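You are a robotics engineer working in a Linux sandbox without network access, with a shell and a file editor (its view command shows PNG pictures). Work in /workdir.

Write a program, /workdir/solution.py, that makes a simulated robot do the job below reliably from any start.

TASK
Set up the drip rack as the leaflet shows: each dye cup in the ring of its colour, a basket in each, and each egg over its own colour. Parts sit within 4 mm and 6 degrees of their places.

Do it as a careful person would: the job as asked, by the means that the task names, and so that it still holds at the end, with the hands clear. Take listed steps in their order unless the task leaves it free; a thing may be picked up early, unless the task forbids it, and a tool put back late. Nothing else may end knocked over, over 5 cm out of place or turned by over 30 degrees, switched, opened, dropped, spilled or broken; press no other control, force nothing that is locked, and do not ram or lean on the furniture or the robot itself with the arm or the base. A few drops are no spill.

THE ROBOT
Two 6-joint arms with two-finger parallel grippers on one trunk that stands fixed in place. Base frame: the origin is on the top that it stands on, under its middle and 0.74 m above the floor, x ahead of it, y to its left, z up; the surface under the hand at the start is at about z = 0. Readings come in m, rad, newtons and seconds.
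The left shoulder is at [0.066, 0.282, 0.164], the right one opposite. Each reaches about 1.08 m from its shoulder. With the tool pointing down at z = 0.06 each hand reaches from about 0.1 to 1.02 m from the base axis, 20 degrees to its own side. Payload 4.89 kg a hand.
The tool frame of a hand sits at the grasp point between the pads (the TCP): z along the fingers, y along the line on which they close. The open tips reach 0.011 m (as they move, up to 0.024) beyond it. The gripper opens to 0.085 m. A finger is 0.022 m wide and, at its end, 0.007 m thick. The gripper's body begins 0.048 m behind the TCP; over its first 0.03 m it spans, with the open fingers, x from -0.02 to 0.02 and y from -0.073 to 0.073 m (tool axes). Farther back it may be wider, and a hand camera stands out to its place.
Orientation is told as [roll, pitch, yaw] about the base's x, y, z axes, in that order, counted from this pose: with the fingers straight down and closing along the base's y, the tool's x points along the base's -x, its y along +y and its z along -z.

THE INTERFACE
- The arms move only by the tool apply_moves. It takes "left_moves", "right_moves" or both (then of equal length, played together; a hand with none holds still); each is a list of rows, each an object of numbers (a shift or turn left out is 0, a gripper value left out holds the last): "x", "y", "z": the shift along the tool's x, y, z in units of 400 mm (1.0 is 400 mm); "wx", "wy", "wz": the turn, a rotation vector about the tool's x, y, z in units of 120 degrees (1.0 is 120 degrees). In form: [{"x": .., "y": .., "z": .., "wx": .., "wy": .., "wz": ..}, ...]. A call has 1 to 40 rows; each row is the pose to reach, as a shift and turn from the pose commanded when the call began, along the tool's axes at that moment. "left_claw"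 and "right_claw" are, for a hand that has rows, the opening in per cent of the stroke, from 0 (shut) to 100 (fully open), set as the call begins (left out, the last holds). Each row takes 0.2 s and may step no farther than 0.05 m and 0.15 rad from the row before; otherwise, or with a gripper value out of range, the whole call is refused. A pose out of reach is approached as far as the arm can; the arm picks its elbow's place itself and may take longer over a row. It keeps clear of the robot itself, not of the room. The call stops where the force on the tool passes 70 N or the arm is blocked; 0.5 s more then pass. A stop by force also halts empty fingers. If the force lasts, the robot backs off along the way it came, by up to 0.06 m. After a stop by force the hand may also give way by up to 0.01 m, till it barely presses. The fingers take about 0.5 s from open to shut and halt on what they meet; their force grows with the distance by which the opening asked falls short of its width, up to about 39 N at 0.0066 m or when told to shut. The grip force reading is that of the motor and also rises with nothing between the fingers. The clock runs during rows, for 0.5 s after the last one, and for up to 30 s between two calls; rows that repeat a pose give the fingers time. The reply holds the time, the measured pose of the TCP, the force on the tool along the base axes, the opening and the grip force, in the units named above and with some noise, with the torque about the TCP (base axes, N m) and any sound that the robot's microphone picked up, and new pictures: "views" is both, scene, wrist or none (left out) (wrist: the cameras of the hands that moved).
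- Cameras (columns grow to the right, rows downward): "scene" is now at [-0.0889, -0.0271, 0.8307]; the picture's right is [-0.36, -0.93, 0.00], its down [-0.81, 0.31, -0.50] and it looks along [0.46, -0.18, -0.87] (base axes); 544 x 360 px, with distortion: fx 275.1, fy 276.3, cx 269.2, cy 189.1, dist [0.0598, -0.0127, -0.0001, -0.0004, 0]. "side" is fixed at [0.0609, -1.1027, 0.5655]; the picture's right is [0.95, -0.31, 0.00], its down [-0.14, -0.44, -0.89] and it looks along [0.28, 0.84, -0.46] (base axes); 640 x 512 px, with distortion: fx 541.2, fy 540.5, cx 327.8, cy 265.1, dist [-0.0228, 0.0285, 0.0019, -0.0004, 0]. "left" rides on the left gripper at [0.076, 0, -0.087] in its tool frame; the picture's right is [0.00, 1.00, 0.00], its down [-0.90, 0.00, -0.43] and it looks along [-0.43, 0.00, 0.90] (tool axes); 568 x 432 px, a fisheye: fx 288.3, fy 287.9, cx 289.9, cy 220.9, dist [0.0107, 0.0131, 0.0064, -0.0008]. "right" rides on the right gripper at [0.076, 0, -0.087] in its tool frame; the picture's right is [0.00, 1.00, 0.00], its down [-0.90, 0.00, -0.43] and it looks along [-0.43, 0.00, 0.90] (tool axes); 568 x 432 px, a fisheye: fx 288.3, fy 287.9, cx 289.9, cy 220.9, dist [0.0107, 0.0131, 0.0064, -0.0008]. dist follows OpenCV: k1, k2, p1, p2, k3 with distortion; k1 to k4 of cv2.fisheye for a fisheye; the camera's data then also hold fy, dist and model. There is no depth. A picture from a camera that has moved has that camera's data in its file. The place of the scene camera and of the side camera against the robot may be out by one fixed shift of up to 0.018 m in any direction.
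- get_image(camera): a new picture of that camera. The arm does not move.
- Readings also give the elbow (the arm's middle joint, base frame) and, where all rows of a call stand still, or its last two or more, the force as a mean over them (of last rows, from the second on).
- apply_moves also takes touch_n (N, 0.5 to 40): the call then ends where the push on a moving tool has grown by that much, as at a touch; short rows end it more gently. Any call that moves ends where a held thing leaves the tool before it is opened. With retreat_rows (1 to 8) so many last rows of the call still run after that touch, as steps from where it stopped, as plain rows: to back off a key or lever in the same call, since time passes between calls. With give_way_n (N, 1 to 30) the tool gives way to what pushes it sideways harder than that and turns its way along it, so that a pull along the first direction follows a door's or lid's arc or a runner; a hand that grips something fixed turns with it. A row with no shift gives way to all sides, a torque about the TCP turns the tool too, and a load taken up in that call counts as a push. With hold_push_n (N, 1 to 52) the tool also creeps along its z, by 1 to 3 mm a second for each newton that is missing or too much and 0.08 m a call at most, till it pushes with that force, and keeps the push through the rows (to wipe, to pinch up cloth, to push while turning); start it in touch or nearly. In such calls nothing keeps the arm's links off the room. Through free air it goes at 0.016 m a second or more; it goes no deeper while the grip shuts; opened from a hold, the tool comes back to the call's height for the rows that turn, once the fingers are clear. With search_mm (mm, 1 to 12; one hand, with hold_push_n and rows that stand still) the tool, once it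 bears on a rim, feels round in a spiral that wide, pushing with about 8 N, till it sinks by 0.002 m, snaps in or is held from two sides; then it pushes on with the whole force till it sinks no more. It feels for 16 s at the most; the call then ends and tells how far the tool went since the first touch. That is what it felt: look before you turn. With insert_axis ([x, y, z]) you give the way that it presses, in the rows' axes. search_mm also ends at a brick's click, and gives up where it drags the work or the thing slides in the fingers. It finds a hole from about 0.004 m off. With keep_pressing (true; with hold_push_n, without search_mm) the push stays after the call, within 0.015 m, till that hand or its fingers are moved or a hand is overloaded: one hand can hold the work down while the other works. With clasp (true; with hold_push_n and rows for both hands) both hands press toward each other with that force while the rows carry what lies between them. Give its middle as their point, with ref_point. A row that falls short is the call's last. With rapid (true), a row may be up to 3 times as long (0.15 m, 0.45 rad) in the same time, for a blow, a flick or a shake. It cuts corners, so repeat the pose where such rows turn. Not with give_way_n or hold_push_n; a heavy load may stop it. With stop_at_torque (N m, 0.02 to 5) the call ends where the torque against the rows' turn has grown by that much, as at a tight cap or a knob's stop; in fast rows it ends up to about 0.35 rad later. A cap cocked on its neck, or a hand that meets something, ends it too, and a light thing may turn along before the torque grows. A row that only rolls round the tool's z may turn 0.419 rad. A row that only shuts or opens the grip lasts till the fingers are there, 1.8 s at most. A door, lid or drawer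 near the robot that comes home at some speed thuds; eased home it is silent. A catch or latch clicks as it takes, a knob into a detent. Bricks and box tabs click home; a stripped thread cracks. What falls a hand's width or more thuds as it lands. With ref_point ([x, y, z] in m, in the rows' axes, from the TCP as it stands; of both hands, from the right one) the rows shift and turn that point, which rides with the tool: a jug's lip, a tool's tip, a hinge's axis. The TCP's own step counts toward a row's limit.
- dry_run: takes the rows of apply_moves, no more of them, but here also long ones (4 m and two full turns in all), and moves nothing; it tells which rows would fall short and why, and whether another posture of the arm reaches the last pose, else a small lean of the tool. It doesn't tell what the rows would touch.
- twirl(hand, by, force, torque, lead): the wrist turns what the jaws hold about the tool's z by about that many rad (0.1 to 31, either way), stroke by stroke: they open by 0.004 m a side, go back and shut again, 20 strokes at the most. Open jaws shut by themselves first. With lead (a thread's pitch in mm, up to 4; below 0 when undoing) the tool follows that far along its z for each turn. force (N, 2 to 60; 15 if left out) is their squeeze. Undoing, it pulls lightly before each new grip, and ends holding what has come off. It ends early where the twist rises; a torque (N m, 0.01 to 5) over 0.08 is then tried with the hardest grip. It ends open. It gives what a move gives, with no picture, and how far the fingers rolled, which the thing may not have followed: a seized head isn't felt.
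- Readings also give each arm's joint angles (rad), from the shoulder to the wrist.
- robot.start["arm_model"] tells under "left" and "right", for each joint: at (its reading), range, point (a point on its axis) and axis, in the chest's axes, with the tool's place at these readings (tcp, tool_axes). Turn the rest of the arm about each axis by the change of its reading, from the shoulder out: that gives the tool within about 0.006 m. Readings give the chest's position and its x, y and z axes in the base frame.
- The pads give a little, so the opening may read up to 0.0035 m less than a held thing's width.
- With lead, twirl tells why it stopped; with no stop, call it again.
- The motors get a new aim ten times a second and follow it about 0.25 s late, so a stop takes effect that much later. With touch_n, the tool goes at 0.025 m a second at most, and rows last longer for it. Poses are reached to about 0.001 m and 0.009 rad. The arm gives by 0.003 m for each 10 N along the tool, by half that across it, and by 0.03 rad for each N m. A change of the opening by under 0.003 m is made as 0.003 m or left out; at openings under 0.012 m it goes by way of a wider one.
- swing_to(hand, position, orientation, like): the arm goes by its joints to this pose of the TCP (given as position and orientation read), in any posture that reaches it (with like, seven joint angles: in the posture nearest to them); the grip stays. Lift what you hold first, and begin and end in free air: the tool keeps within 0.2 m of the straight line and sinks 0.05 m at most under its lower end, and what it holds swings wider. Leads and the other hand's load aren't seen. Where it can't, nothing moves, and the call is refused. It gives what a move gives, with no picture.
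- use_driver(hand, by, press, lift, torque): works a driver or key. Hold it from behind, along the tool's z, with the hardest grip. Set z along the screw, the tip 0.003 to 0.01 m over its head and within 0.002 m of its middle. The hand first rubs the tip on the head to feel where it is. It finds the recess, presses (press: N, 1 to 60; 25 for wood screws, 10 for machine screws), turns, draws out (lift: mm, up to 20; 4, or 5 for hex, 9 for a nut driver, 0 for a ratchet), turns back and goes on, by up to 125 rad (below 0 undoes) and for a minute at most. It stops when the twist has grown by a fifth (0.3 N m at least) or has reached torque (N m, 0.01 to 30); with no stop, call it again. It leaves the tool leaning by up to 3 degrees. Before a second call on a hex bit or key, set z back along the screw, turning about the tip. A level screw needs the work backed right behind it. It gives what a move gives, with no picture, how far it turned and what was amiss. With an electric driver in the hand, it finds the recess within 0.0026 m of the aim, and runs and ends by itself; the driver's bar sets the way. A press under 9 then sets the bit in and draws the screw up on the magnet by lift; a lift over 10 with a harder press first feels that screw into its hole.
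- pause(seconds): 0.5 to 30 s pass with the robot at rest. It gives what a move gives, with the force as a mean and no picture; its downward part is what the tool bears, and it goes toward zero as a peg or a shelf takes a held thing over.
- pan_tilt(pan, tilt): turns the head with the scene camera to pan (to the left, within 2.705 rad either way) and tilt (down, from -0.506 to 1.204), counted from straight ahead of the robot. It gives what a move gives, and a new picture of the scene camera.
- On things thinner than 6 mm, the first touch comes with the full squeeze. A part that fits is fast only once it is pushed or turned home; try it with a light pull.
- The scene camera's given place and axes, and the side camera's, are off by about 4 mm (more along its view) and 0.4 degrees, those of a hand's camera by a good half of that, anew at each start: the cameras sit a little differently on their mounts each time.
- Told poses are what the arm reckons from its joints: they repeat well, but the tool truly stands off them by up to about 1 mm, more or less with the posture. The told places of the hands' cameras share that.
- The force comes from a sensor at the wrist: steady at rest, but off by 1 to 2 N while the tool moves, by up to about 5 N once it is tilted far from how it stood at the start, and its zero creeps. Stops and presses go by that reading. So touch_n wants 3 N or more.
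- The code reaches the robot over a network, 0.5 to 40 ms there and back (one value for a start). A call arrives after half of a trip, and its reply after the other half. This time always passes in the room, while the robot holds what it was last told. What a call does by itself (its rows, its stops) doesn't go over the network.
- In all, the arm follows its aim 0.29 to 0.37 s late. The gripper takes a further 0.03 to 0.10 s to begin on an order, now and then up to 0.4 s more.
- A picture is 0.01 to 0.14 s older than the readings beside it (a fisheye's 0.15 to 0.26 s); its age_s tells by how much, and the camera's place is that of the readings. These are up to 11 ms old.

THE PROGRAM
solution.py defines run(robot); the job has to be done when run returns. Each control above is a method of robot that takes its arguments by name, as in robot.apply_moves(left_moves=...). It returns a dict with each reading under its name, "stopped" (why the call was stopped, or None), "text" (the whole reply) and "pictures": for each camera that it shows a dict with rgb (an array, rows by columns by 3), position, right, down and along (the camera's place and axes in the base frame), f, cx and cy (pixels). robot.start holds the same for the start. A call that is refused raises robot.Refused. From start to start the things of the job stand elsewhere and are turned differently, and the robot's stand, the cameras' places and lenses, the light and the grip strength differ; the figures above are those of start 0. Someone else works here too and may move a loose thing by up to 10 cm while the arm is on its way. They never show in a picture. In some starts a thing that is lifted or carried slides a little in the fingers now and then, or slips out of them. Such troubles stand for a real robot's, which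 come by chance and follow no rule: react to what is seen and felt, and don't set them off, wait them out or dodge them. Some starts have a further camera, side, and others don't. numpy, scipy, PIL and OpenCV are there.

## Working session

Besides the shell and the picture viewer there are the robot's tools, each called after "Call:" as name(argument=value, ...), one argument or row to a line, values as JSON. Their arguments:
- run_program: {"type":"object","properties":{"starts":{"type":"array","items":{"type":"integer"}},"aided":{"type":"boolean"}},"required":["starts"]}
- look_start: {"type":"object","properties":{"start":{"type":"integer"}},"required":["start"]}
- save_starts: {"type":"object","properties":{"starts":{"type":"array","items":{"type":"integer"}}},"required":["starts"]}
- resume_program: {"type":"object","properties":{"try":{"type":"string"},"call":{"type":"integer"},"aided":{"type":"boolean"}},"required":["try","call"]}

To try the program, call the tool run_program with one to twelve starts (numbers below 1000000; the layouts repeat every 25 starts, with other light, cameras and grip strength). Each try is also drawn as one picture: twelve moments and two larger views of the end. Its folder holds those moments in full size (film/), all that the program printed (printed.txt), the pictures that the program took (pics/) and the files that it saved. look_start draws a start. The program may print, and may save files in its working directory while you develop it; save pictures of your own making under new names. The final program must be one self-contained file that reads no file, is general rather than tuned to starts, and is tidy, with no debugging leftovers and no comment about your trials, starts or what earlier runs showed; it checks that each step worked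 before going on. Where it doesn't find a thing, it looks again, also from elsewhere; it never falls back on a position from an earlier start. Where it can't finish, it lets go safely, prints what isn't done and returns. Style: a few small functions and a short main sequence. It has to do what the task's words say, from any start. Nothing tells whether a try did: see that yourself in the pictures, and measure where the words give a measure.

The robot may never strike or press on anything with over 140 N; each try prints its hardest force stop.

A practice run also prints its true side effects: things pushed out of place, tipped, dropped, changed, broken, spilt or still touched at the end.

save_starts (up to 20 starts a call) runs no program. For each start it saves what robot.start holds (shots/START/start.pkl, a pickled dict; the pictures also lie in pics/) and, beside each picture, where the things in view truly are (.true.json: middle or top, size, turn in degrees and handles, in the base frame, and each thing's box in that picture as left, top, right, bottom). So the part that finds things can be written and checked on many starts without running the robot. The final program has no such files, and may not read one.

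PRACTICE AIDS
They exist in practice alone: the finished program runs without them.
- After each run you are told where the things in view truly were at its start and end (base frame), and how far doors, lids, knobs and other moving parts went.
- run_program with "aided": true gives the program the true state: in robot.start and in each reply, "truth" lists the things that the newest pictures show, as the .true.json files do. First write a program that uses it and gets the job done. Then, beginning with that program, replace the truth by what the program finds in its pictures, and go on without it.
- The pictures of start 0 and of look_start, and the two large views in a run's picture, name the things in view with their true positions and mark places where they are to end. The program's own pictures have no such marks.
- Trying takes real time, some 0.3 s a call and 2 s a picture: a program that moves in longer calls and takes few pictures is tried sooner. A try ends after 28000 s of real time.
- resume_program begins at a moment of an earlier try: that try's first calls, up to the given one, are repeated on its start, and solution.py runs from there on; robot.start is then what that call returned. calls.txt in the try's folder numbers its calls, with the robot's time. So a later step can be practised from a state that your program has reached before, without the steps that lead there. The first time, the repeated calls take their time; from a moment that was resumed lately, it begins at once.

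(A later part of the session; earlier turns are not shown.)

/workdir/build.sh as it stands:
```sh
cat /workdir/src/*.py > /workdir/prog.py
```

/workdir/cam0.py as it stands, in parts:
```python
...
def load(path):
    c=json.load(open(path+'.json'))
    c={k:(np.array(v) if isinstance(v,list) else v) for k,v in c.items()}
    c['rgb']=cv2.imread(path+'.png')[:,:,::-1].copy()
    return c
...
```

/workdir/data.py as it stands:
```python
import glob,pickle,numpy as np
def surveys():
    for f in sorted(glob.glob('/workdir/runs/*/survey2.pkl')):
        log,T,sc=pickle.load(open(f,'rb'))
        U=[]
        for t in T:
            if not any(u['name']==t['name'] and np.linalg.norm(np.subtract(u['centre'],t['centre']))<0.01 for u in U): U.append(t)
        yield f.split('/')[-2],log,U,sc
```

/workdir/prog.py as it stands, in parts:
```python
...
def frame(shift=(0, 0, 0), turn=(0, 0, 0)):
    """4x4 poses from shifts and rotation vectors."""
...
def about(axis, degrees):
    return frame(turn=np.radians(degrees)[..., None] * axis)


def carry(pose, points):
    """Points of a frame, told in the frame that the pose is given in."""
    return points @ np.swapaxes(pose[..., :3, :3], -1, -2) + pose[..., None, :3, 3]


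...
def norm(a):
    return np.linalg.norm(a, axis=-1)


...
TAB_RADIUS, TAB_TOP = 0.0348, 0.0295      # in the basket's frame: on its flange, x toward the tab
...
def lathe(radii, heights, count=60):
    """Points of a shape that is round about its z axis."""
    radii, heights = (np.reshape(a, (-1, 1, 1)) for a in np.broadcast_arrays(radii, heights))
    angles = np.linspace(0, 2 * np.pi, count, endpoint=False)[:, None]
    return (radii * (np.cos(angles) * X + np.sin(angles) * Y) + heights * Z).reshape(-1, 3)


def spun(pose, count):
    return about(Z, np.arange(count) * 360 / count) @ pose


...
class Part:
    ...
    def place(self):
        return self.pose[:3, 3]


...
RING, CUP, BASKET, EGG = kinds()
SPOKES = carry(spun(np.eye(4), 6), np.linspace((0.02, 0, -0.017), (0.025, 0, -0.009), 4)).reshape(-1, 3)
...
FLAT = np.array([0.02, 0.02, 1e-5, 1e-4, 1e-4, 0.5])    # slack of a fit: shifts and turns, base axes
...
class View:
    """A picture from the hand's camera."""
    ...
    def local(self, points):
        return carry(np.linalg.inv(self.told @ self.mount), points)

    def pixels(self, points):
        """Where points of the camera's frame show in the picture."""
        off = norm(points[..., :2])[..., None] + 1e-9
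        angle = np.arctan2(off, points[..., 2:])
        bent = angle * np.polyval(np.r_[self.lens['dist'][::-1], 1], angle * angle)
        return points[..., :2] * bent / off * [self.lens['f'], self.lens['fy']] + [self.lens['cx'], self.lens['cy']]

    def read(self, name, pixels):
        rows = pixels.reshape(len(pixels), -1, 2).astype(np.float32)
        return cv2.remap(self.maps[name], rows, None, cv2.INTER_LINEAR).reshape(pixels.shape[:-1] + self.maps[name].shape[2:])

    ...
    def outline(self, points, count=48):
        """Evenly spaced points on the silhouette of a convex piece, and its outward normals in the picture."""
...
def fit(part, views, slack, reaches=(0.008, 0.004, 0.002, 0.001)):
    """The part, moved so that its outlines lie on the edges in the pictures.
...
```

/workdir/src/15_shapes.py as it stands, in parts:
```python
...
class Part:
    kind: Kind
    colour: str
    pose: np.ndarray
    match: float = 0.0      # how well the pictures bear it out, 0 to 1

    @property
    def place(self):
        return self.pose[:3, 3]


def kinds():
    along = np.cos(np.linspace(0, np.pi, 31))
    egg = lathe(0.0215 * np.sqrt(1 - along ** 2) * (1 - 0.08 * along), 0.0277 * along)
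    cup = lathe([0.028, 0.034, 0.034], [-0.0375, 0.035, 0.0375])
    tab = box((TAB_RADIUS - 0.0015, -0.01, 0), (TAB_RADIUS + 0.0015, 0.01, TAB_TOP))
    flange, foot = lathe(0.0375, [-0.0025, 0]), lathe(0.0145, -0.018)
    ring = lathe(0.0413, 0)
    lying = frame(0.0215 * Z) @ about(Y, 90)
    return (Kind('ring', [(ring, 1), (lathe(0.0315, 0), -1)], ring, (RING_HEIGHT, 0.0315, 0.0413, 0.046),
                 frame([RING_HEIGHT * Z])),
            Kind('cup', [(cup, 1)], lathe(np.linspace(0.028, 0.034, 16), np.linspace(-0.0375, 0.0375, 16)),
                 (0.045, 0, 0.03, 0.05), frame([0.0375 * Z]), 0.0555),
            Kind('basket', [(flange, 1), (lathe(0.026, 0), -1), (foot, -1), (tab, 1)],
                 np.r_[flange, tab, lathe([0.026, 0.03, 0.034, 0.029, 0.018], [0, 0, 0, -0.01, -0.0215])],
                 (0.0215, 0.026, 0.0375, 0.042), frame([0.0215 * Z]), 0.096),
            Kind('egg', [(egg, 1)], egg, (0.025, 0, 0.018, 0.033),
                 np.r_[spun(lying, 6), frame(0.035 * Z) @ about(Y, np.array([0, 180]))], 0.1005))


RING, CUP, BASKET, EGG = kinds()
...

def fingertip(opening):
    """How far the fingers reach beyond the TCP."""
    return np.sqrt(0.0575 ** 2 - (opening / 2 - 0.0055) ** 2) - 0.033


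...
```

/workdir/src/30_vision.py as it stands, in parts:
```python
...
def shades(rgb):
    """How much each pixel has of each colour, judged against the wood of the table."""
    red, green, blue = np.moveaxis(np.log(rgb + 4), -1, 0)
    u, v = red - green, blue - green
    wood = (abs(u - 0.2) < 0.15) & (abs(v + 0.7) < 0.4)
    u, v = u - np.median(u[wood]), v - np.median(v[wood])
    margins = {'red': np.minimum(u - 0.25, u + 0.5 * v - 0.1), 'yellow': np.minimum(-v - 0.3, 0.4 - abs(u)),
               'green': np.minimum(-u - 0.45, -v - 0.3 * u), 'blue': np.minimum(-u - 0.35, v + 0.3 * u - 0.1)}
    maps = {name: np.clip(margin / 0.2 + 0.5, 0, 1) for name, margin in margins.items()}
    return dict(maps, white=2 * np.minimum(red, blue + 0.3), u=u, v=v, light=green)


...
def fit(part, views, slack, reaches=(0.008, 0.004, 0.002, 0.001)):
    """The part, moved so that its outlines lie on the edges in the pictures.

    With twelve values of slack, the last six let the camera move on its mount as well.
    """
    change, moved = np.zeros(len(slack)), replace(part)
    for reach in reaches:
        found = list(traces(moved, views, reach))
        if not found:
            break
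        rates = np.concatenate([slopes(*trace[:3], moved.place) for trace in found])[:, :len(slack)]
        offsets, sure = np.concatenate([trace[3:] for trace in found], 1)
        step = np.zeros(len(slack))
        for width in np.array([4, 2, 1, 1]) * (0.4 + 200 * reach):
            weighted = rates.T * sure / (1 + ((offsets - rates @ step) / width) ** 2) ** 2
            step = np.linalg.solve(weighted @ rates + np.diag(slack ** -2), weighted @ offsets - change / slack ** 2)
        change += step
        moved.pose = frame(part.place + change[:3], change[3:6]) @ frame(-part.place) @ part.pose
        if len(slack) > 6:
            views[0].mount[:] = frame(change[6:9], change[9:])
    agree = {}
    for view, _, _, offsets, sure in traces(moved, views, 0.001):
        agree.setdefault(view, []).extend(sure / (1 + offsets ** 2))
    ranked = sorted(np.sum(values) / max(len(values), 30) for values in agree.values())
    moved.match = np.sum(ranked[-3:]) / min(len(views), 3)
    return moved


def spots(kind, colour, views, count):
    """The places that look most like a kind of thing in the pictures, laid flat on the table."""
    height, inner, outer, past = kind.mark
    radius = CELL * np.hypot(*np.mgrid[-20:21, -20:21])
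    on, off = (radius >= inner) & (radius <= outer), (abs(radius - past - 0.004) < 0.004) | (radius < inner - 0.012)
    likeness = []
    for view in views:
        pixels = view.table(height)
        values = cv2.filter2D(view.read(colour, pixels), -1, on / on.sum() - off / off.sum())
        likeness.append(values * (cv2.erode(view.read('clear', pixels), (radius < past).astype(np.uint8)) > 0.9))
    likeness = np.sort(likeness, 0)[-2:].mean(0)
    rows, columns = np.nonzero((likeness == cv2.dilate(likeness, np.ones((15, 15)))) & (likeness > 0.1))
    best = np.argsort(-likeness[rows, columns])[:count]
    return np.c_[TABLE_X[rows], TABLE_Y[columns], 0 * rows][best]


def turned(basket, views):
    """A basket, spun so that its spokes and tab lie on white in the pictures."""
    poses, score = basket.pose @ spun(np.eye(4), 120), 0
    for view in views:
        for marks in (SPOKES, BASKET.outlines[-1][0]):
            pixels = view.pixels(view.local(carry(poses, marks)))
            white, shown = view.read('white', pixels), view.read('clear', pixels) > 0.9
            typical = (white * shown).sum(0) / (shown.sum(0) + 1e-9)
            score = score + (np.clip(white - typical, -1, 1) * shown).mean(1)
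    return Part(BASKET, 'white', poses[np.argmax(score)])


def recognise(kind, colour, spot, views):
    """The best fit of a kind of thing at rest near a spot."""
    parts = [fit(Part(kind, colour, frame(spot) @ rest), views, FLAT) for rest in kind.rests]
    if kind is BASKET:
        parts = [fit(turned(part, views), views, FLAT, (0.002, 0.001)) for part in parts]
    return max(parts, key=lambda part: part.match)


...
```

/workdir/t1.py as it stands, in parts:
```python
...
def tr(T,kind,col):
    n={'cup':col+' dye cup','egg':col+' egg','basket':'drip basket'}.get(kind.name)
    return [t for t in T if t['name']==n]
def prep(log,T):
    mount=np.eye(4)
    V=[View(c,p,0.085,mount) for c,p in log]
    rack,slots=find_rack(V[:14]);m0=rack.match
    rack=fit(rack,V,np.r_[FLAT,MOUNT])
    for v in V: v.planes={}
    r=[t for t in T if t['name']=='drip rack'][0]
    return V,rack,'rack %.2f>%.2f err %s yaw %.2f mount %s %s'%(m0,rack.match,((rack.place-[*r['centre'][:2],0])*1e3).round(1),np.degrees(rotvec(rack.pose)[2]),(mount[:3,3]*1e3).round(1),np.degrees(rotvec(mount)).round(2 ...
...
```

```bash
cd /workdir; cat > t3.py <<'E'
from t1 import *
import prog
def pale(v):
    u,w=v.maps['u'],v.maps['v']
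    return np.clip(np.minimum(w-0.5*u-0.2,0.3-abs(u+0.22))/0.15+0.5,0,1).astype(np.float32)
TAB=BASKET.outlines[-1][0]
res={k:[] for k in 'abc'}
for name,log,T,sc in surveys():
    if not any(name.endswith(a) for a in ('400','508','649','620','540','594','688','661')): continue
    V,rack,msg=prep(log,T)
    for v in V: v.maps['pale']=pale(v)
    for t in tr(T,BASKET,''):
        p=fit(Part(BASKET,'white',frame([*t['centre'][:2],0.0215])),V,FLAT)
        yaw=[v for k,v in t.items() if 'yaw' in k or 'turn' in k][0]+90
        poses=frame(p.place)@about(Z,yaw)@spun(np.eye(4),120)
        near=[v for v in V if v.local(p.place[None])[0,2]>0.5*norm(v.local(p.place[None])[0])]
        def sc(marks,name):
            s=0
            for view in near:
                px=view.pixels(view.local(carry(poses,marks)));w,sh=view.read(name,px),view.read('clear',px)>0.9
                ty=(w*sh).sum(0)/(sh.sum(0)+1e-9);s=s+(np.clip(w-ty,-1,1)*sh).mean(1)
            return s
        sp=sc(SPOKES,'white');tb=sc(TAB,'pale')
        k=np.argmax(sp[:20]);six=k+20*np.arange(6)
        true=six[np.argmin(abs((six*3+180)%360-180))]
        others=[j for j in six if j!=true]
        ms={j:fit(Part(BASKET,'white',poses[j]),near,FLAT,()).match for j in six}
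        print('%4d %4d tabmargin %.2f (%.2f) matchmargin %.3f'%((true*3+180)%360-180,(np.argmax(tb)*3+180)%360-180,tb[true]-tb[others].max(),np.ptp(sp),ms[true]-max(ms[j] for j in others)))
E
time python t3.py
```

```text
   0  120 tabmargin -0.47 (4.27) matchmargin 0.012
   0  120 tabmargin -1.20 (3.89) matchmargin 0.056
   0   33 tabmargin -0.15 (6.69) matchmargin -0.024
   0   57 tabmargin -1.13 (4.10) matchmargin 0.003
   0   87 tabmargin 0.16 (6.23) matchmargin 0.015
   0   36 tabmargin -1.37 (3.22) matchmargin -0.004
   0  -36 tabmargin -1.32 (6.39) matchmargin -0.006
   0  -87 tabmargin -0.08 (5.66) matchmargin 0.014
   0   -3 tabmargin 1.48 (4.85) matchmargin 0.028
   0  156 tabmargin -0.18 (6.67) matchmargin 0.005
   0 -168 tabmargin -1.32 (6.98) matchmargin 0.032
   0  123 tabmargin -2.02 (7.85) matchmargin 0.000
   0  -36 tabmargin -2.36 (5.38) matchmargin -0.004
   0   -6 tabmargin 0.66 (7.54) matchmargin 0.008
   0    0 tabmargin 1.16 (6.92) matchmargin -0.004
   0  -66 tabmargin -1.18 (7.06) matchmargin 0.007
   0   33 tabmargin -0.77 (6.27) matchmargin -0.017
   0  165 tabmargin -0.28 (3.49) matchmargin -0.052
   0    0 tabmargin 0.74 (4.78) matchmargin -0.007
   0  -42 tabmargin -0.84 (6.07) matchmargin 0.014
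   0   81 tabmargin 0.20 (4.41) matchmargin 0.014
   0  -36 tabmargin -1.61 (5.50) matchmargin 0.003
   0    3 tabmargin 0.79 (7.27) matchmargin 0.016
   0 -108 tabmargin -0.04 (6.39) matchmargin -0.007
   0   51 tabmargin -2.87 (5.17) matchmargin 0.005
   0  -42 tabmargin -1.59 (5.10) matchmargin -0.014
   0   78 tabmargin -0.59 (8.59) matchmargin 0.044
   0  168 tabmargin -3.66 (7.38) matchmargin 0.001
   0   90 tabmargin -0.43 (6.53) matchmargin 0.014
   0   -3 tabmargin 0.59 (2.70) matchmargin 0.025
   0   63 tabmargin -1.08 (4.46) matchmargin -0.012
   0  123 tabmargin -0.25 (4.49) matchmargin 0.044
real	0m37.832s
user	0m36.470s
sys	0m1.148s
```

```bash
cd /workdir; cat > viz.py <<'E'
from prog import *
def crop(v,centre,curves=(),half=0.065,size=260,gain=1.3,img=None):
    c=v.local(np.array([centre]));uv=v.pixels(c)[0];h=half/norm(c[0])*v.lens['f']
    s=size/(2*h);M=np.array([[s,0,size/2-s*uv[0]],[0,s,size/2-s*uv[1]]])
    src=np.clip(v.lens['rgb'][:,:,::-1]*float(gain),0,255).astype(np.uint8) if img is None else img
    im=cv2.warpAffine(src,M,(size,size),flags=cv2.INTER_CUBIC)
    for P in curves:
        for p in v.pixels(v.local(P))@M[:,:2].T+M[:,2]: cv2.circle(im,(int(p[0]*8),int(p[1]*8)),5,(255,0,255),-1,cv2.LINE_AA,3)
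    return im
def rims(v,p):
    return [carry(v.told@v.mount,v.outline(v.local(carry(p.pose,o[0])))[0]) for o in p.kind.outlines]
def sheet(ims,n,path='/workdir/tmp/a.png'):
    ims=list(ims);ims+=[np.zeros_like(ims[0])]*(-len(ims)%n)
    cv2.imwrite(path,np.vstack([np.hstack(ims[i:i+n]) for i in range(0,len(ims),n)]))
E
cat > t4.py <<'E'
from t1 import *;from viz import *
ims=[]
for name,log,T,sc in surveys():
    if not name.endswith('400'): continue
    V,rack,msg=prep(log,T)
    for t in tr(T,BASKET,'')[:3]:
        yaw=[v for k,v in t.items() if 'yaw' in k or 'turn' in k][0]+90
        p=fit(Part(BASKET,'white',frame([*t['centre'][:2],0.0215])@about(Z,yaw)),V,FLAT*[1,1,1,1,1,1e-4])
        near=sorted([v for v in V if v.read('clear',v.pixels(v.local(p.place[None])))[0]>.9],key=lambda v:norm(v.local(p.place[None])[0]))[:6]
        ims+=[crop(v,p.place,[rims(v,p)[-1][::3]]) for v in near]
sheet(ims,6)
E
python t4.py
```

```text
(no output)
```

View /workdir/tmp/a.png

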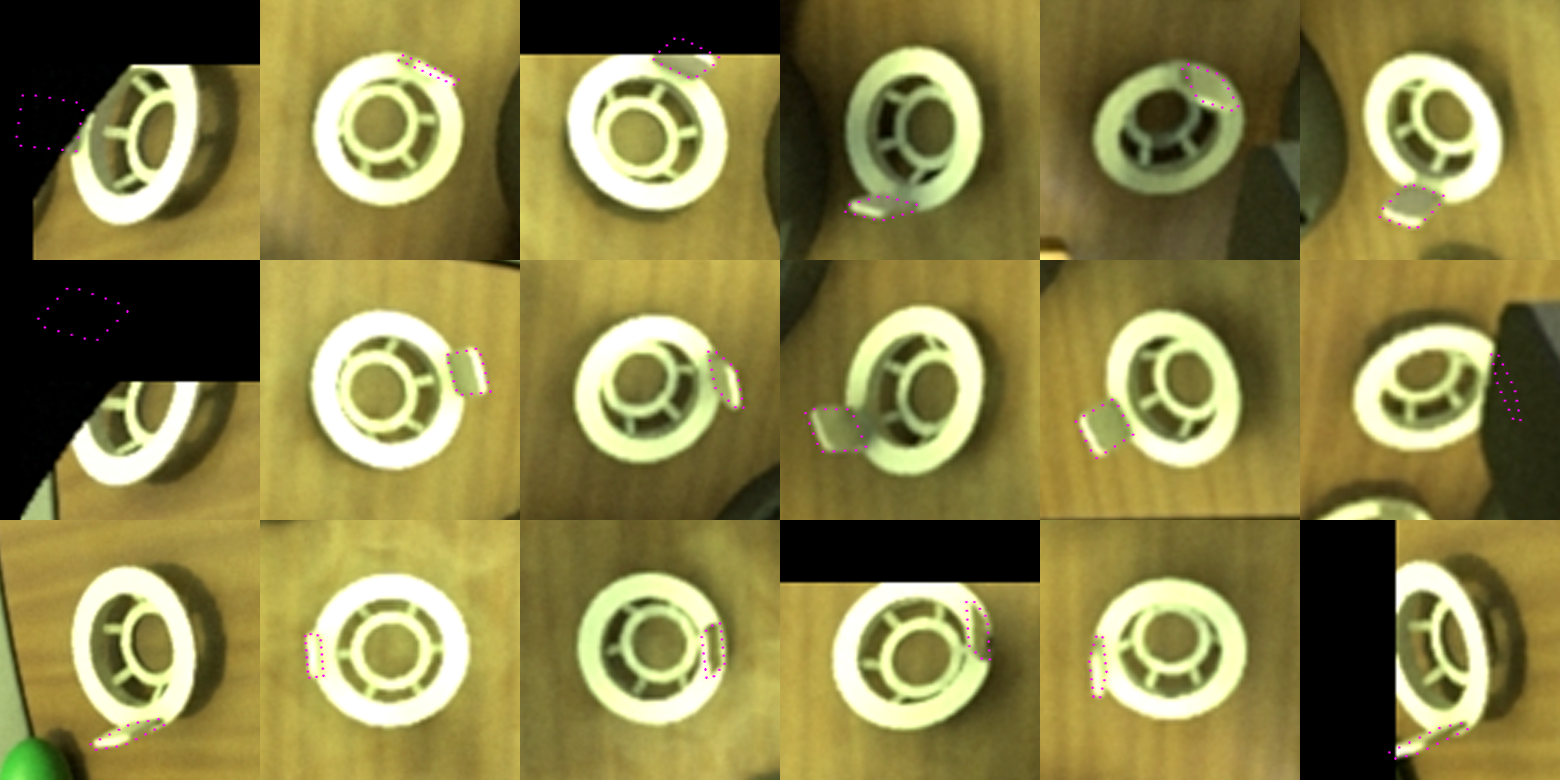

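```bash
cd /workdir; cat > t3.py <<'E'
from t1 import *
import prog
TOP=np.linspace((TAB_RADIUS,-.007,TAB_TOP),(TAB_RADIUS,.007,TAB_TOP),5)
FL=lathe(.032,0,24);OUT=lathe(.05,0,24)
R=[]
for name,log,T,sc in surveys():
    V,rack,msg=prep(log,T)
    for t in tr(T,BASKET,''):
        p=fit(Part(BASKET,'white',frame([*t['centre'][:2],0.0215])),V,FLAT)
        yaw=[v for k,v in t.items() if 'yaw' in k or 'turn' in k][0]+90
        poses=frame(p.place)@about(Z,yaw)@spun(np.eye(4),6)
        near=[v for v in V if v.local(p.place[None])[0,2]>0.5*norm(v.local(p.place[None])[0])]
        W=[];S=[];F=[];O=[]
        for view in near:
            px=view.pixels(view.local(carry(poses,TOP)));w,sh=view.read('white',px).mean(1),view.read('clear',px).min(1)>0.9
            f=np.median(view.read('white',view.pixels(view.local(carry(p.pose,FL)))));o=np.median(view.read('white',view.pixels(view.local(carry(p.pose,OUT)))))
            W.append(w);S.append(sh);F.append(f);O.append(o)
        R.append(tuple(map(np.array,(W,S,F,O))))
pickle.dump(R,open('tmp/tab.pkl','wb'))
E
python t3.py; python - <<'E'
import pickle,numpy as np,warnings
warnings.simplefilter('ignore')
R=pickle.load(open('/workdir/tmp/tab.pkl','rb'))
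def ev(name,f):
    m=[]
    for W,S,F,O in R:
        s=f(W,S,F[:,None],O[:,None]);m.append(s[0]-s[1:].max())
    print(name,np.sort(m)[:6].round(2),np.median(m).round(2))
ev('min raw',lambda W,S,F,O:np.where(S,W,99).min(0))
ev('mean raw',lambda W,S,F,O:np.nanmean(np.where(S,W,np.nan),0))
ev('min rel',lambda W,S,F,O:np.where(S,W-F,99).min(0))
ev('clip rel',lambda W,S,F,O:(S*np.clip(W-F+0.5,-2,0)).sum(0))
ev('clip rel1',lambda W,S,F,O:(S*np.clip(W-F+0.9,-1,0)).sum(0))
ev('rel max',lambda W,S,F,O:(S*np.clip(W-W.max(1,keepdims=True)+0.7,-1,0)).sum(0))
ev('rel out',lambda W,S,F,O:(S*np.clip(W-O-1,-1,0)).sum(0))
ev('rel min',lambda W,S,F,O:(S*np.clip(W-np.where(S,W,99).min(1,keepdims=True)-1,-1,0)).sum(0))
E
```

```text
min raw [-1.99 -1.85 -1.73 -1.64 -1.51 -1.49] 0.79
mean raw [-0.45 -0.44 -0.18  0.    0.    0.11] 0.61
min rel [-3.04 -2.03 -1.85 -1.79 -1.59 -1.5 ] 1.2
clip rel [-2.61 -1.07  0.94  0.96  1.17  1.44] 5.06
clip rel1 [-1.07 -0.17  0.95  1.05  1.11  1.16] 2.96
rel max [-1.08 -0.3  -0.07  0.15  0.28  0.81] 2.68
rel out [-1.2  -0.04  0.    0.1   0.2   0.2 ] 1.77
rel min [-2.28 -0.82 -0.46 -0.18 -0.16  0.04] 1.38
```

```bash
cd /workdir; python - <<'E'
s=open('/workdir/src/15_shapes.py').read()
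s=s.replace("0.0215 * np.sqrt(1 - along ** 2) * (1 - 0.08 * along), 0.0277 * along","0.0212 * np.sqrt(1 - along ** 2) * (1 - 0.09 * along), 0.0277 * along")
s=s.replace("lathe([0.028, 0.034, 0.034], [-0.0375, 0.035, 0.0375])","lathe([0.027, 0.033, 0.034], [-0.0375, 0.035, 0.0378])")
s=s.replace("    match: float = 0.0      # how well the pictures bear it out, 0 to 1\n","    match: float = 0.0      # how well the pictures bear it out, 0 to 1\n    views: tuple = ()       # those that show it well\n")
open('/workdir/src/15_shapes.py','w').write(s)
s=open('/workdir/src/30_vision.py').read()
s=s.replace('''    ranked = sorted(np.sum(values) / max(len(values), 30) for values in agree.values())
    moved.match = np.sum(ranked[-3:]) / min(len(views), 3)
''','''    agree = {view: np.sum(values) / max(len(values), 30) for view, values in agree.items()}
    moved.match = sum(sorted(agree.values())[-3:]) / min(len(views), 3)
    moved.views = [view for view in agree if agree[view] > 0.7 * max(agree.values())]
''')
a=s.index('def turned(');b=s.index('def recognise(')
s=s[:a]+'''def turned(basket):
    """A basket, spun so that its spokes, and then the top of its tab, lie on white in the pictures."""
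    def whiteness(marks, poses):
        for view in basket.views:
            pixels = view.pixels(view.local(carry(poses, marks)))
            flange = np.median(view.read('white', view.pixels(view.local(carry(basket.pose, lathe(0.032, 0))))))
            yield np.where(view.read('clear', pixels) > 0.9, view.read('white', pixels) - flange, 0)

    poses = basket.pose @ about(Z, np.arange(0, 60, 2))
    score = sum((white.mean(1) for white in whiteness(SPOKES, poses)), np.zeros(30))
    poses = poses[np.argmax(score)] @ spun(np.eye(4), 6)
    score = sum((np.clip(white.mean(1) + 0.7, -1.5, 0) for white in whiteness(TAB_EDGE, poses)), np.zeros(6))
    return replace(basket, pose=poses[np.argmax(score)])


'''+s[b:]
s=s.replace("fit(turned(part, views), views, FLAT, (0.002, 0.001))","fit(turned(part), views, FLAT, (0.001,))")
open('/workdir/src/30_vision.py','w').write(s)
s=open('/workdir/src/15_shapes.py').read()
s=s.replace("\n\n\ndef fingertip","\nTAB_EDGE = np.linspace((TAB_RADIUS, -0.007, TAB_TOP), (TAB_RADIUS, 0.007, TAB_TOP), 5)\n\n\ndef fingertip")
open('/workdir/src/15_shapes.py','w').write(s)
E
sh build.sh; cat > t4.py <<'E'
from t1 import *;from viz import *
ims=[]
for name,log,T,sc in surveys():
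    if not name.endswith('508'): continue
    V,rack,msg=prep(log,T)
    for c in ('green','blue','yellow'):
        t=tr(T,CUP,c)[0]
        p=recognise(CUP,c,np.r_[t['centre'][:2],0],V)
        near=sorted([v for v in V if v.read('clear',v.pixels(v.local(p.place[None])))[0]>.9],key=lambda v:norm(v.local(p.place[None])[0]))[:3]
        for v in near: ims+=[crop(v,p.place,rims(v,p),gain=1.6),crop(v,p.place,img=cv2.cvtColor((v.maps[c]*255).astype(np.uint8),cv2.COLOR_GRAY2BGR))]
sheet(ims,6)
E
python t4.py
```

```text
(no output)
```

View /workdir/tmp/a.png

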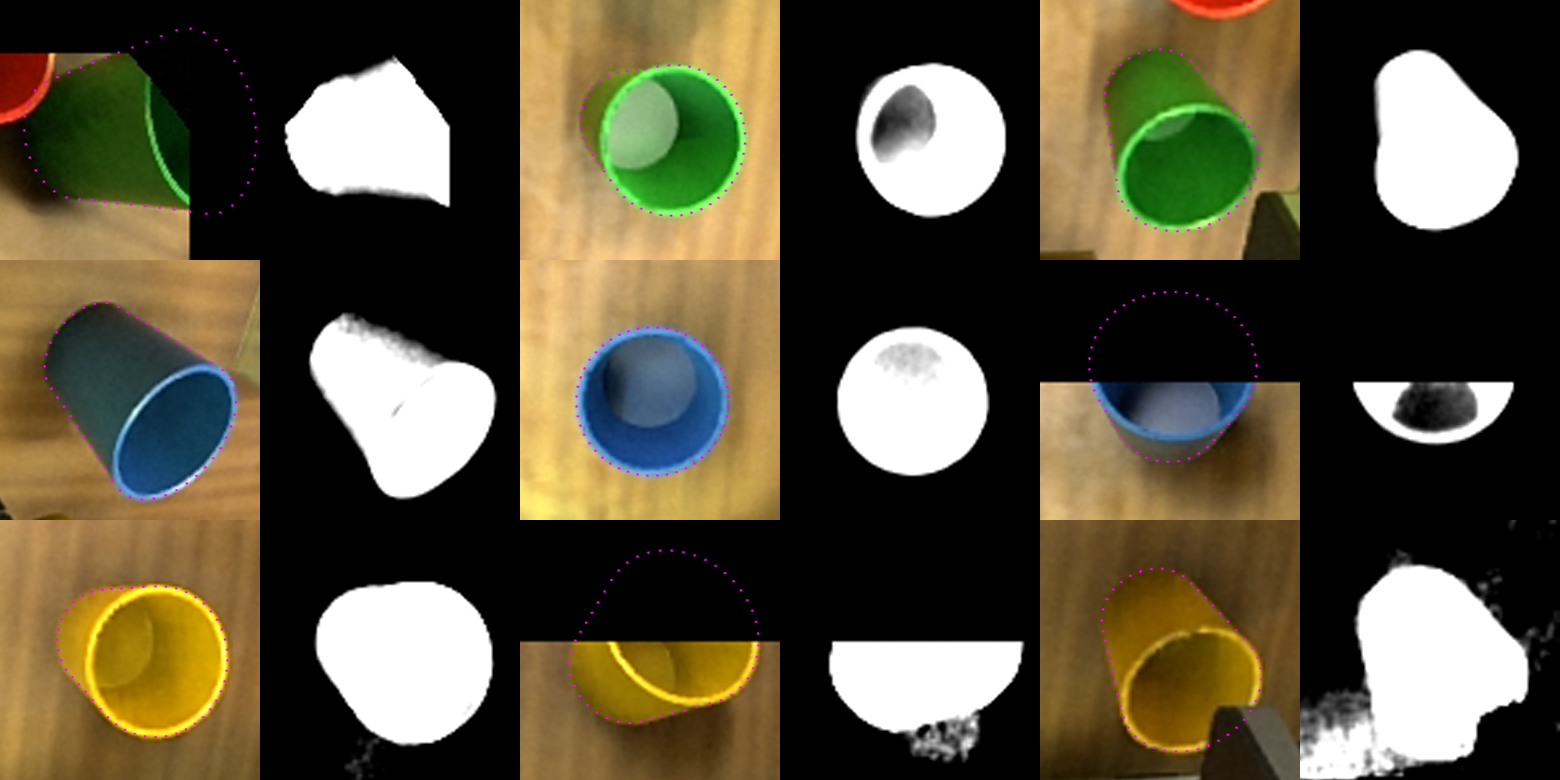

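```bash
cd /workdir; sed -i 's|np.clip(margin / 0.2 + 0.5, 0, 1)|np.clip(margin / 0.25 + 0.8, 0, 3)|' src/30_vision.py; sed -i "s|values = cv2.filter2D(view.read(colour, pixels), -1|values = cv2.filter2D(view.read(colour, pixels), -1|" src/30_vision.py; sh build.sh; (python t1.py 400 426 452 479 508 540 > tmp/o1 & python t1.py 566 594 620 649 661 688 > tmp/o2; wait; cat tmp/o1 tmp/o2 | grep -v 's$' | cut -c1-170)
```

```text
009_start400 rack 0.72>0.93 err [-0.7  0.9 -0. ] yaw -0.01 mount [1.3 2.  4.8] [-0.11 -0.17  0.08]
   cup R0.71:1.3 Y0.82:0.2 G0.68:1.6 B0.81:1.4
   egg R0.97:1.7/0° (0.40) Y0.76:2.2/-1° (0.48) G0.84:1.3/0° (0.49) B0.95:1.6/0° (0.43)
   basket W0.78:1.3/2° W0.76:1.8/0° W0.79:0.8/0° W0.75:1.3/0° (0.31)
009_start426 rack 0.73>0.94 err [ 1.2 -0.9  0. ] yaw -0.07 mount [2.9 0.7 3. ] [-0.   -0.08  0.12]
   cup R0.75:2.2 Y0.83:1.8 G0.64:1.9 B0.75:2.4 B0.32:18.8
   egg R0.94:1.3/0° (0.40) Y0.79:1.6/0° (0.42) G0.88:2.3/-4° (0.42) B0.89:1.3/0° (0.33)
   basket W0.71:1.3/0° W0.78:2.0/0° W0.79:1.6/0° W0.75:1.8/2°
009_start452 rack 0.78>0.94 err [-0.1  0.4 -0. ] yaw -0.00 mount [-0.6  0.5 -3.2] [ 0.    0.16 -0.11]
   cup R0.72:0.1 Y0.89:0.8 Y0.89:0.7 G0.71:0.4 B0.64:0.7
   egg R0.95:0.3/0° (0.41) Y0.83:0.7/0° (0.45) G0.92:0.3/0° (0.44) B0.92:0.6/0° (0.31)
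   basket W0.77:0.7/-3° W0.78:0.5/-1° W0.77:0.8/0° W0.73:0.7/-1° (0.31)
009_start479 rack 0.70>0.93 err [-1.2  0.4  0. ] yaw -0.08 mount [ 1.3 -0.7  1.8] [-0.09 -0.03 -0.21]
   cup R0.71:0.6 Y0.82:0.7 G0.55:0.8 B0.20:10.7
   egg R0.96:1.0/up+1 Y0.83:1.9/0° (0.46) G0.96:0.9/0° (0.44) B0.89:1.3/0°
   basket W0.76:1.4/1° W0.75:1.7/0° W0.76:2.1/2° W0.79:1.9/1°
009_start508 rack 0.80>0.95 err [ 0.7 -1.  -0. ] yaw -0.03 mount [-1.5  1.   2.3] [-0.01  0.11  0.2 ]
   cup R0.89:1.3 Y0.92:1.1 (0.35) G0.58:1.7 B0.74:1.3 B0.38:14.5
   egg R0.97:1.5/0° (0.44) Y0.91:1.3/up+1 G0.86:2.3/1° (0.39) B0.96:0.8/0° (0.31)
   basket W0.75:2.3/-1° W0.75:2.1/0° W0.80:1.0/0° W0.72:1.7/-1° (0.32)
009_start540 rack 0.78>0.95 err [-1.2 -0.1 -0. ] yaw -0.01 mount [-0.7  0.6  0.4] [-0.08 -0.01 -0.04]
   cup R0.79:1.1 R0.39:12.3 Y0.88:1.0 G0.78:1.0 B0.77:1.3 B0.29:17.4
   egg R0.98:1.1/up+1 (0.41) Y0.76:1.2/0° (0.42) G0.94:1.4/0° (0.42) B0.94:1.6/0° (0.30)
   basket W0.76:2.2/0° W0.77:1.6/0° W0.82:1.6/0° W0.74:1.1/122° (0.32)
009_start566 rack 0.52>0.88 err [-0.8  0.2 -0. ] yaw 0.04 mount [-0.2  2.  -4.4] [ 0.06 -0.15 -0.49]
   cup R0.69:1.4 Y0.75:2.0 G0.63:1.5 G0.64:1.8 B0.52:2.6
   egg R0.87:1.4/-2° (0.40) Y0.75:1.6/3° (0.42) G0.85:1.0/-1° (0.32) B0.90:1.2/1° (0.31)
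   basket W0.71:2.3/2° W0.75:2.2/-2° W0.71:1.7/-1° W0.74:2.0/0°
009_start594 rack 0.86>0.94 err [-0.2 -1.1 -0. ] yaw -0.00 mount [1.3 1.9 2.4] [-0.32  0.15 -0.24]
   cup R0.73:1.1 R0.27:19.2 Y0.87:1.3 G0.66:2.2 (0.33) B0.75:0.8
   egg R0.92:1.4/0° (0.41) Y0.83:1.3/-4° (0.40) G0.91:1.3/0° (0.44) B0.98:1.2/up+1
   basket W0.73:1.2/0° W0.71:2.3/2° W0.77:1.2/0° W0.76:1.3/-1°
009_start620 rack 0.77>0.93 err [-1.4 -0.   0. ] yaw 0.04 mount [ 1.1 -0.6  1.2] [-0.11  0.18 -0.23]
   cup R0.72:2.1 G0.76:1.7 B0.73:2.3
   egg R0.97:1.7/0° Y0.83:1.4/2° (0.40) G0.96:0.7/up+1 (0.49) B0.79:1.7/0° (0.36)
   basket W0.79:1.0/-1° W0.75:1.4/-3° W0.76:1.7/1° W0.81:0.8/0°
009_start649 rack 0.81>0.94 err [ 0.8 -0.8  0. ] yaw 0.03 mount [ 0.7 -2.3  0.3] [-0.14 -0.02 -0.24]
   cup R0.77:1.1 Y0.87:1.2 Y0.88:1.3 G0.75:1.6 B0.71:0.5
   egg R0.90:1.4/0° (0.39) Y0.80:1.4/-2° (0.41) G0.85:2.3/1° (0.39) B0.84:1.1/0° (0.34)
   basket W0.78:1.8/-1° W0.76:2.3/-1° W0.74:1.6/-1° W0.78:1.7/1°
009_start661 rack 0.81>0.94 err [-1.2  1.2 -0. ] yaw 0.01 mount [ 1.5  1.4 -2.3] [0.11 0.27 0.03]
   cup R0.76:1.7 Y0.90:2.3 G0.74:1.7 B0.77:2.1
   egg R0.94:1.5/0° (0.41) Y0.87:2.1/2° (0.33) G0.92:1.9/0° B0.97:1.7/0° (0.35)
   basket W0.68:2.4/1° W0.71:2.3/1° W0.76:1.8/-1° W0.81:1.5/0°
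009_start688 rack 0.81>0.95 err [-1.1 -0.9 -0. ] yaw -0.06 mount [-1.2 -0.8  0.3] [-0.21 -0.16  0.25]
   cup R0.82:0.8 Y0.87:1.2 G0.66:0.6 B0.70:1.1
   egg R0.92:1.7/1° (0.40) Y0.91:1.4/2° (0.46) G0.90:1.8/1° (0.40) B0.96:1.1/1° (0.30)
   basket W0.76:1.7/-1° W0.75:1.8/1° W0.81:1.7/0° W0.80:2.1/1°
```

```bash
cd /workdir; cat > t5.py <<'E'
from t1 import *;from viz import *
def bare(v):
    u,w,l=(cv2.GaussianBlur(v.maps[k],(0,0),1.0) for k in('u','v','light'))
    g=cv2.morphologyEx(v.maps['light'],cv2.MORPH_GRADIENT,np.ones((3,3)))
    return u,w,g
ims=[]
for name,log,T,sc in surveys():
    if name[-3:] not in('540','661','688'): continue
    V=[View(c,p,0.085,np.eye(4)) for c,p in log]
    for i in ((0,13) if name[-3:]!='688' else (2,11)):
        v=V[i];u,w,g=bare(v)
        f=lambda a,s:cv2.cvtColor(np.clip(128+a*s,0,255).astype(np.uint8),cv2.COLOR_GRAY2BGR)[:300]
        ims+=[v.lens['rgb'][:300,:,::-1],cv2.applyColorMap(f(w,250),cv2.COLORMAP_JET),f(g-0.25,500)]
sheet(ims,3)
E
python t5.py
```

```text
(no output)
```

View /workdir/tmp/a.png

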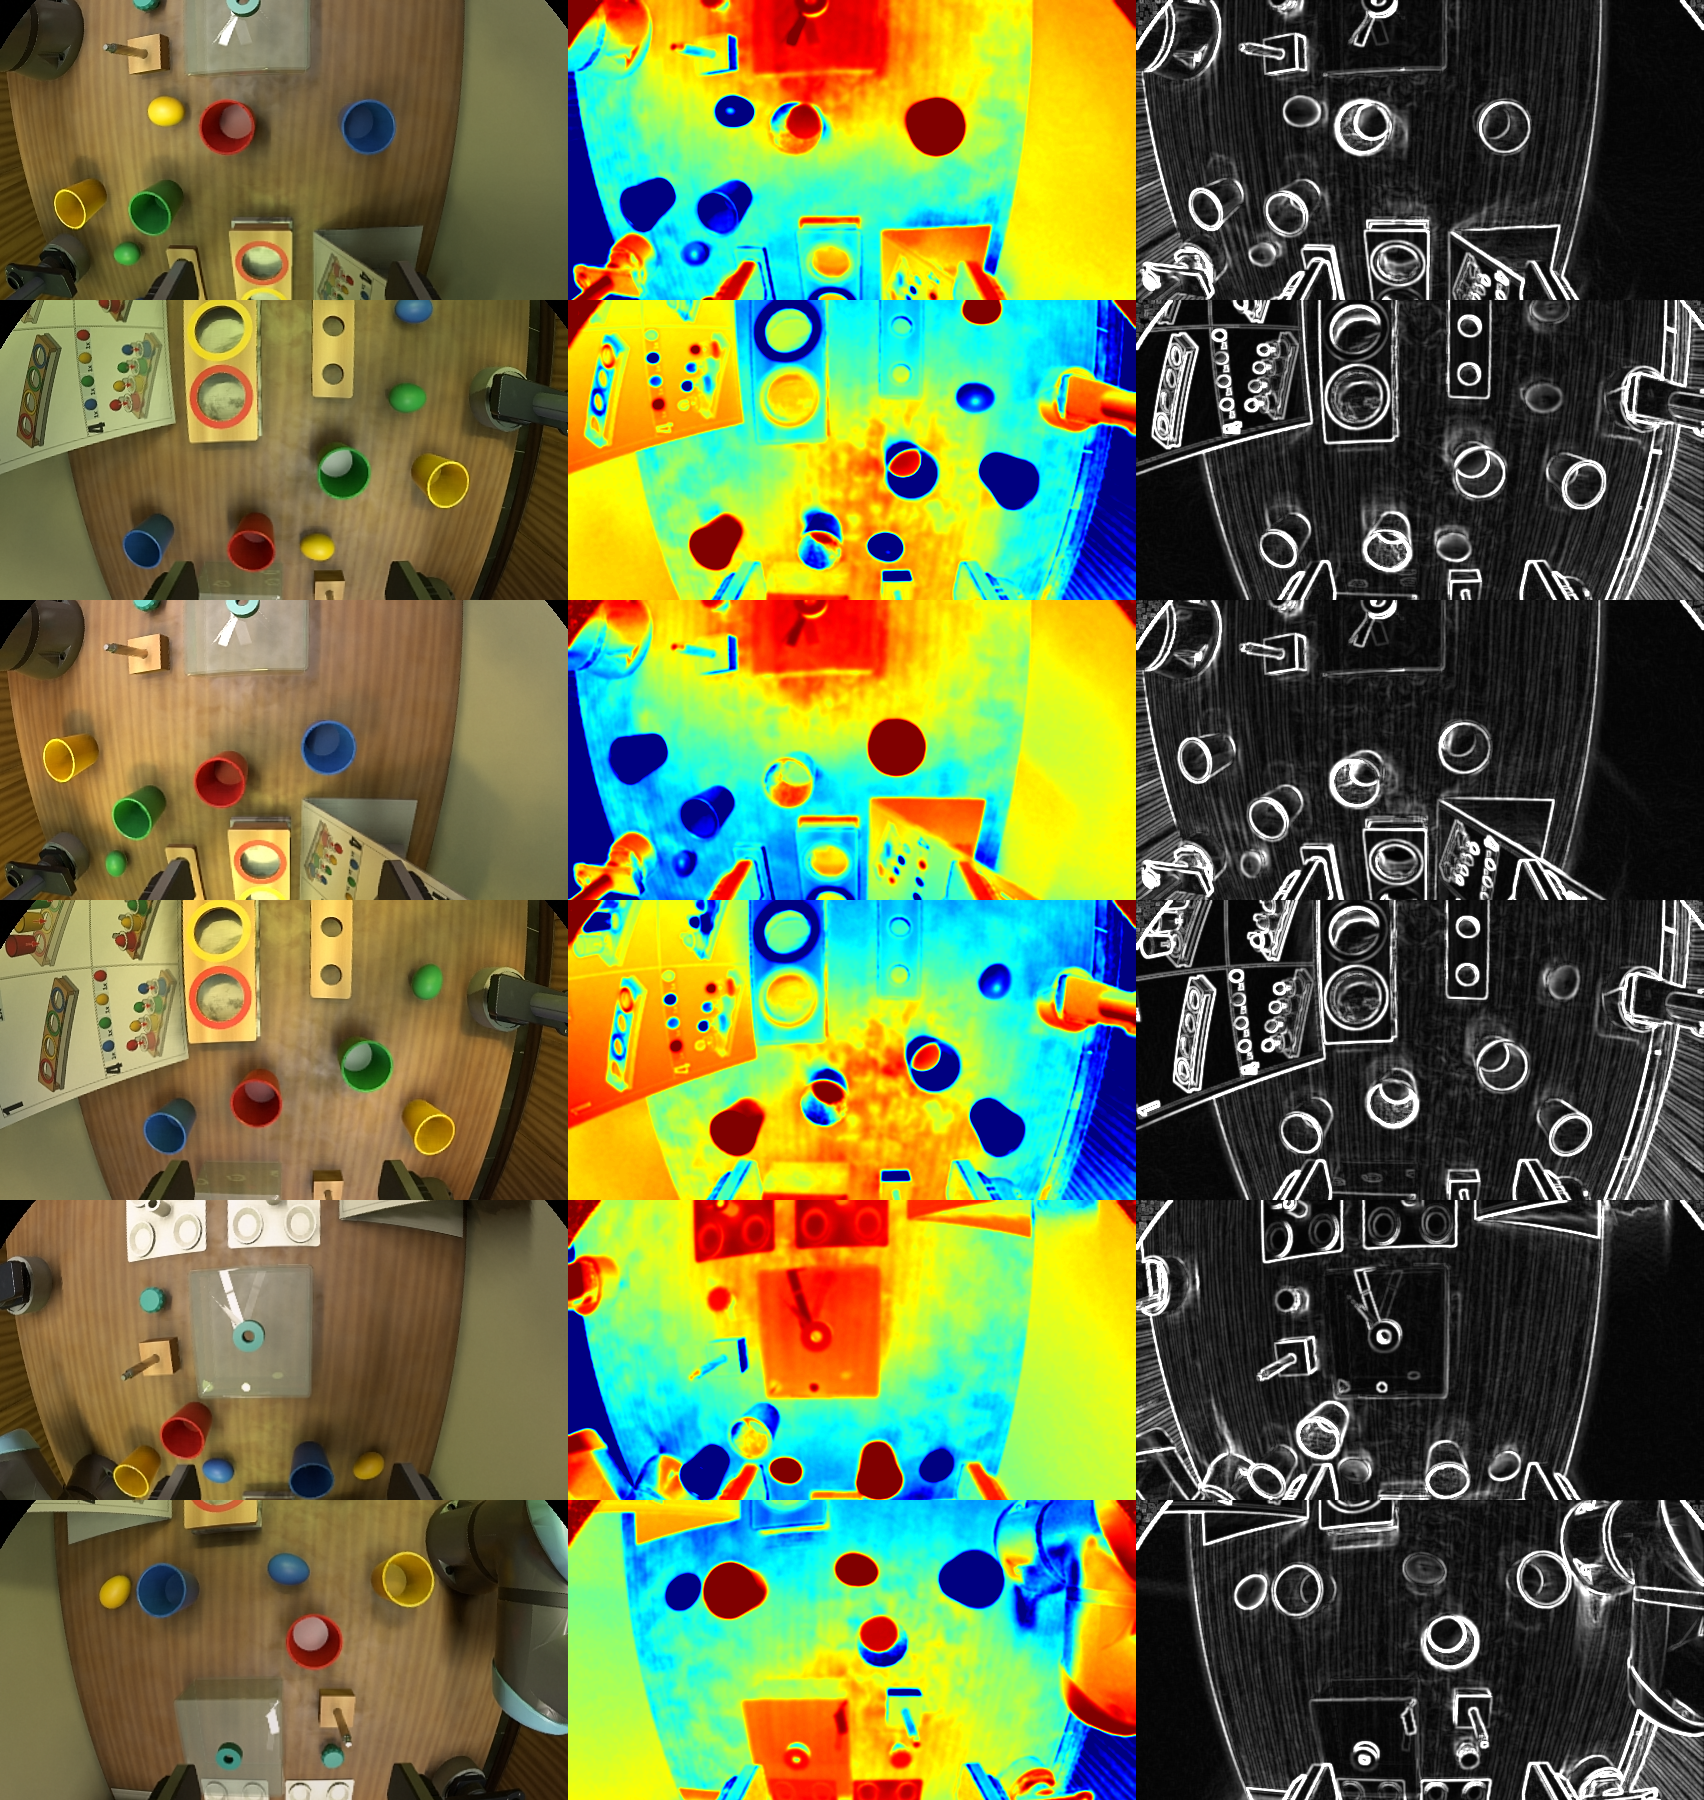

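```bash
cd /workdir; cat > t6.py <<'E'
from t1 import *;from viz import *
rng=np.random.default_rng(0)
COL={'wood':(40,80,160),'covertop':(200,0,0),'coverside':(255,200,0),'wall':(0,160,0),'grey':(0,0,0)}
pts=[]
for name,log,T,sc in surveys():
    V=[View(c,p,0.085,np.eye(4)) for c,p in log]
    rack=np.array([t for t in T if t['name']=='drip rack'][0]['centre'])*[1,1,0]
    for v in V:
        for k in 'uv': v.maps[k]=cv2.GaussianBlur(v.maps[k],(0,0),1.5)
        def add(lab,P):
            if not len(P): return
            L=v.local(P);px=v.pixels(L);ok=(v.read('clear',px)>.9)&(L[:,2]>0)
            for a,b in zip(v.read('u',px)[ok],v.read('v',px)[ok]): pts.append((lab,a,b))
        add('covertop',rack+[-.005,.485,.107]+rng.uniform(-1,1,(10,3))*[.06,.06,0])
        if v.told[1,3]<rack[1]+.35: add('coverside',rack+[-.005,.485-.079,.05]+rng.uniform(-1,1,(6,3))*[.06,0,.04])
        add('wall',np.c_[np.full(3,.76),rack[1]+rng.uniform(.3,.45,3),np.full(3,0.1)])
        add('grey',rack+[0,-.46,0]+rng.uniform(-1,1,(4,3))*[.1,.03,0])
        P=np.c_[rng.uniform(0,.7,120),rack[1]+rng.uniform(-.38,.4,120),np.zeros(120)]
        px=v.pixels(v.local(P));ok=np.ones(len(P),bool)
        for t in T:
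            c=np.array(t['centre']);r={'leaflet':.3,'drip rack':.21,'egg holder':.15,'clear cover':.13}.get(t['name'],.07);L=v.local(c[None])
            ok&=norm(px-v.pixels(L))>r*288/norm(L[0])
        ok&=norm(P[:,:2]-[.06,-.42])>.22;ok&=norm(P[:,:2]-[-.08,0])>.2
        add('wood',P[ok])
im=np.full((800,1000,3),255,np.uint8)
for g in np.arange(-1,1.1,0.1):
    c=(200,200,200) if abs(g)>.01 else (0,0,0)
    cv2.line(im,(int(600+g*1500),0),(int(600+g*1500),800),c);cv2.line(im,(0,int(500-g*700)),(1000,int(500-g*700)),c)
rng.shuffle(pts)
for l,a,b in pts: cv2.circle(im,(int(600+a*1500),int(500-b*700)),1,COL[l],-1)
cv2.imwrite('tmp/a.png',im)
E
python t6.py
```

```text
(no output)
```

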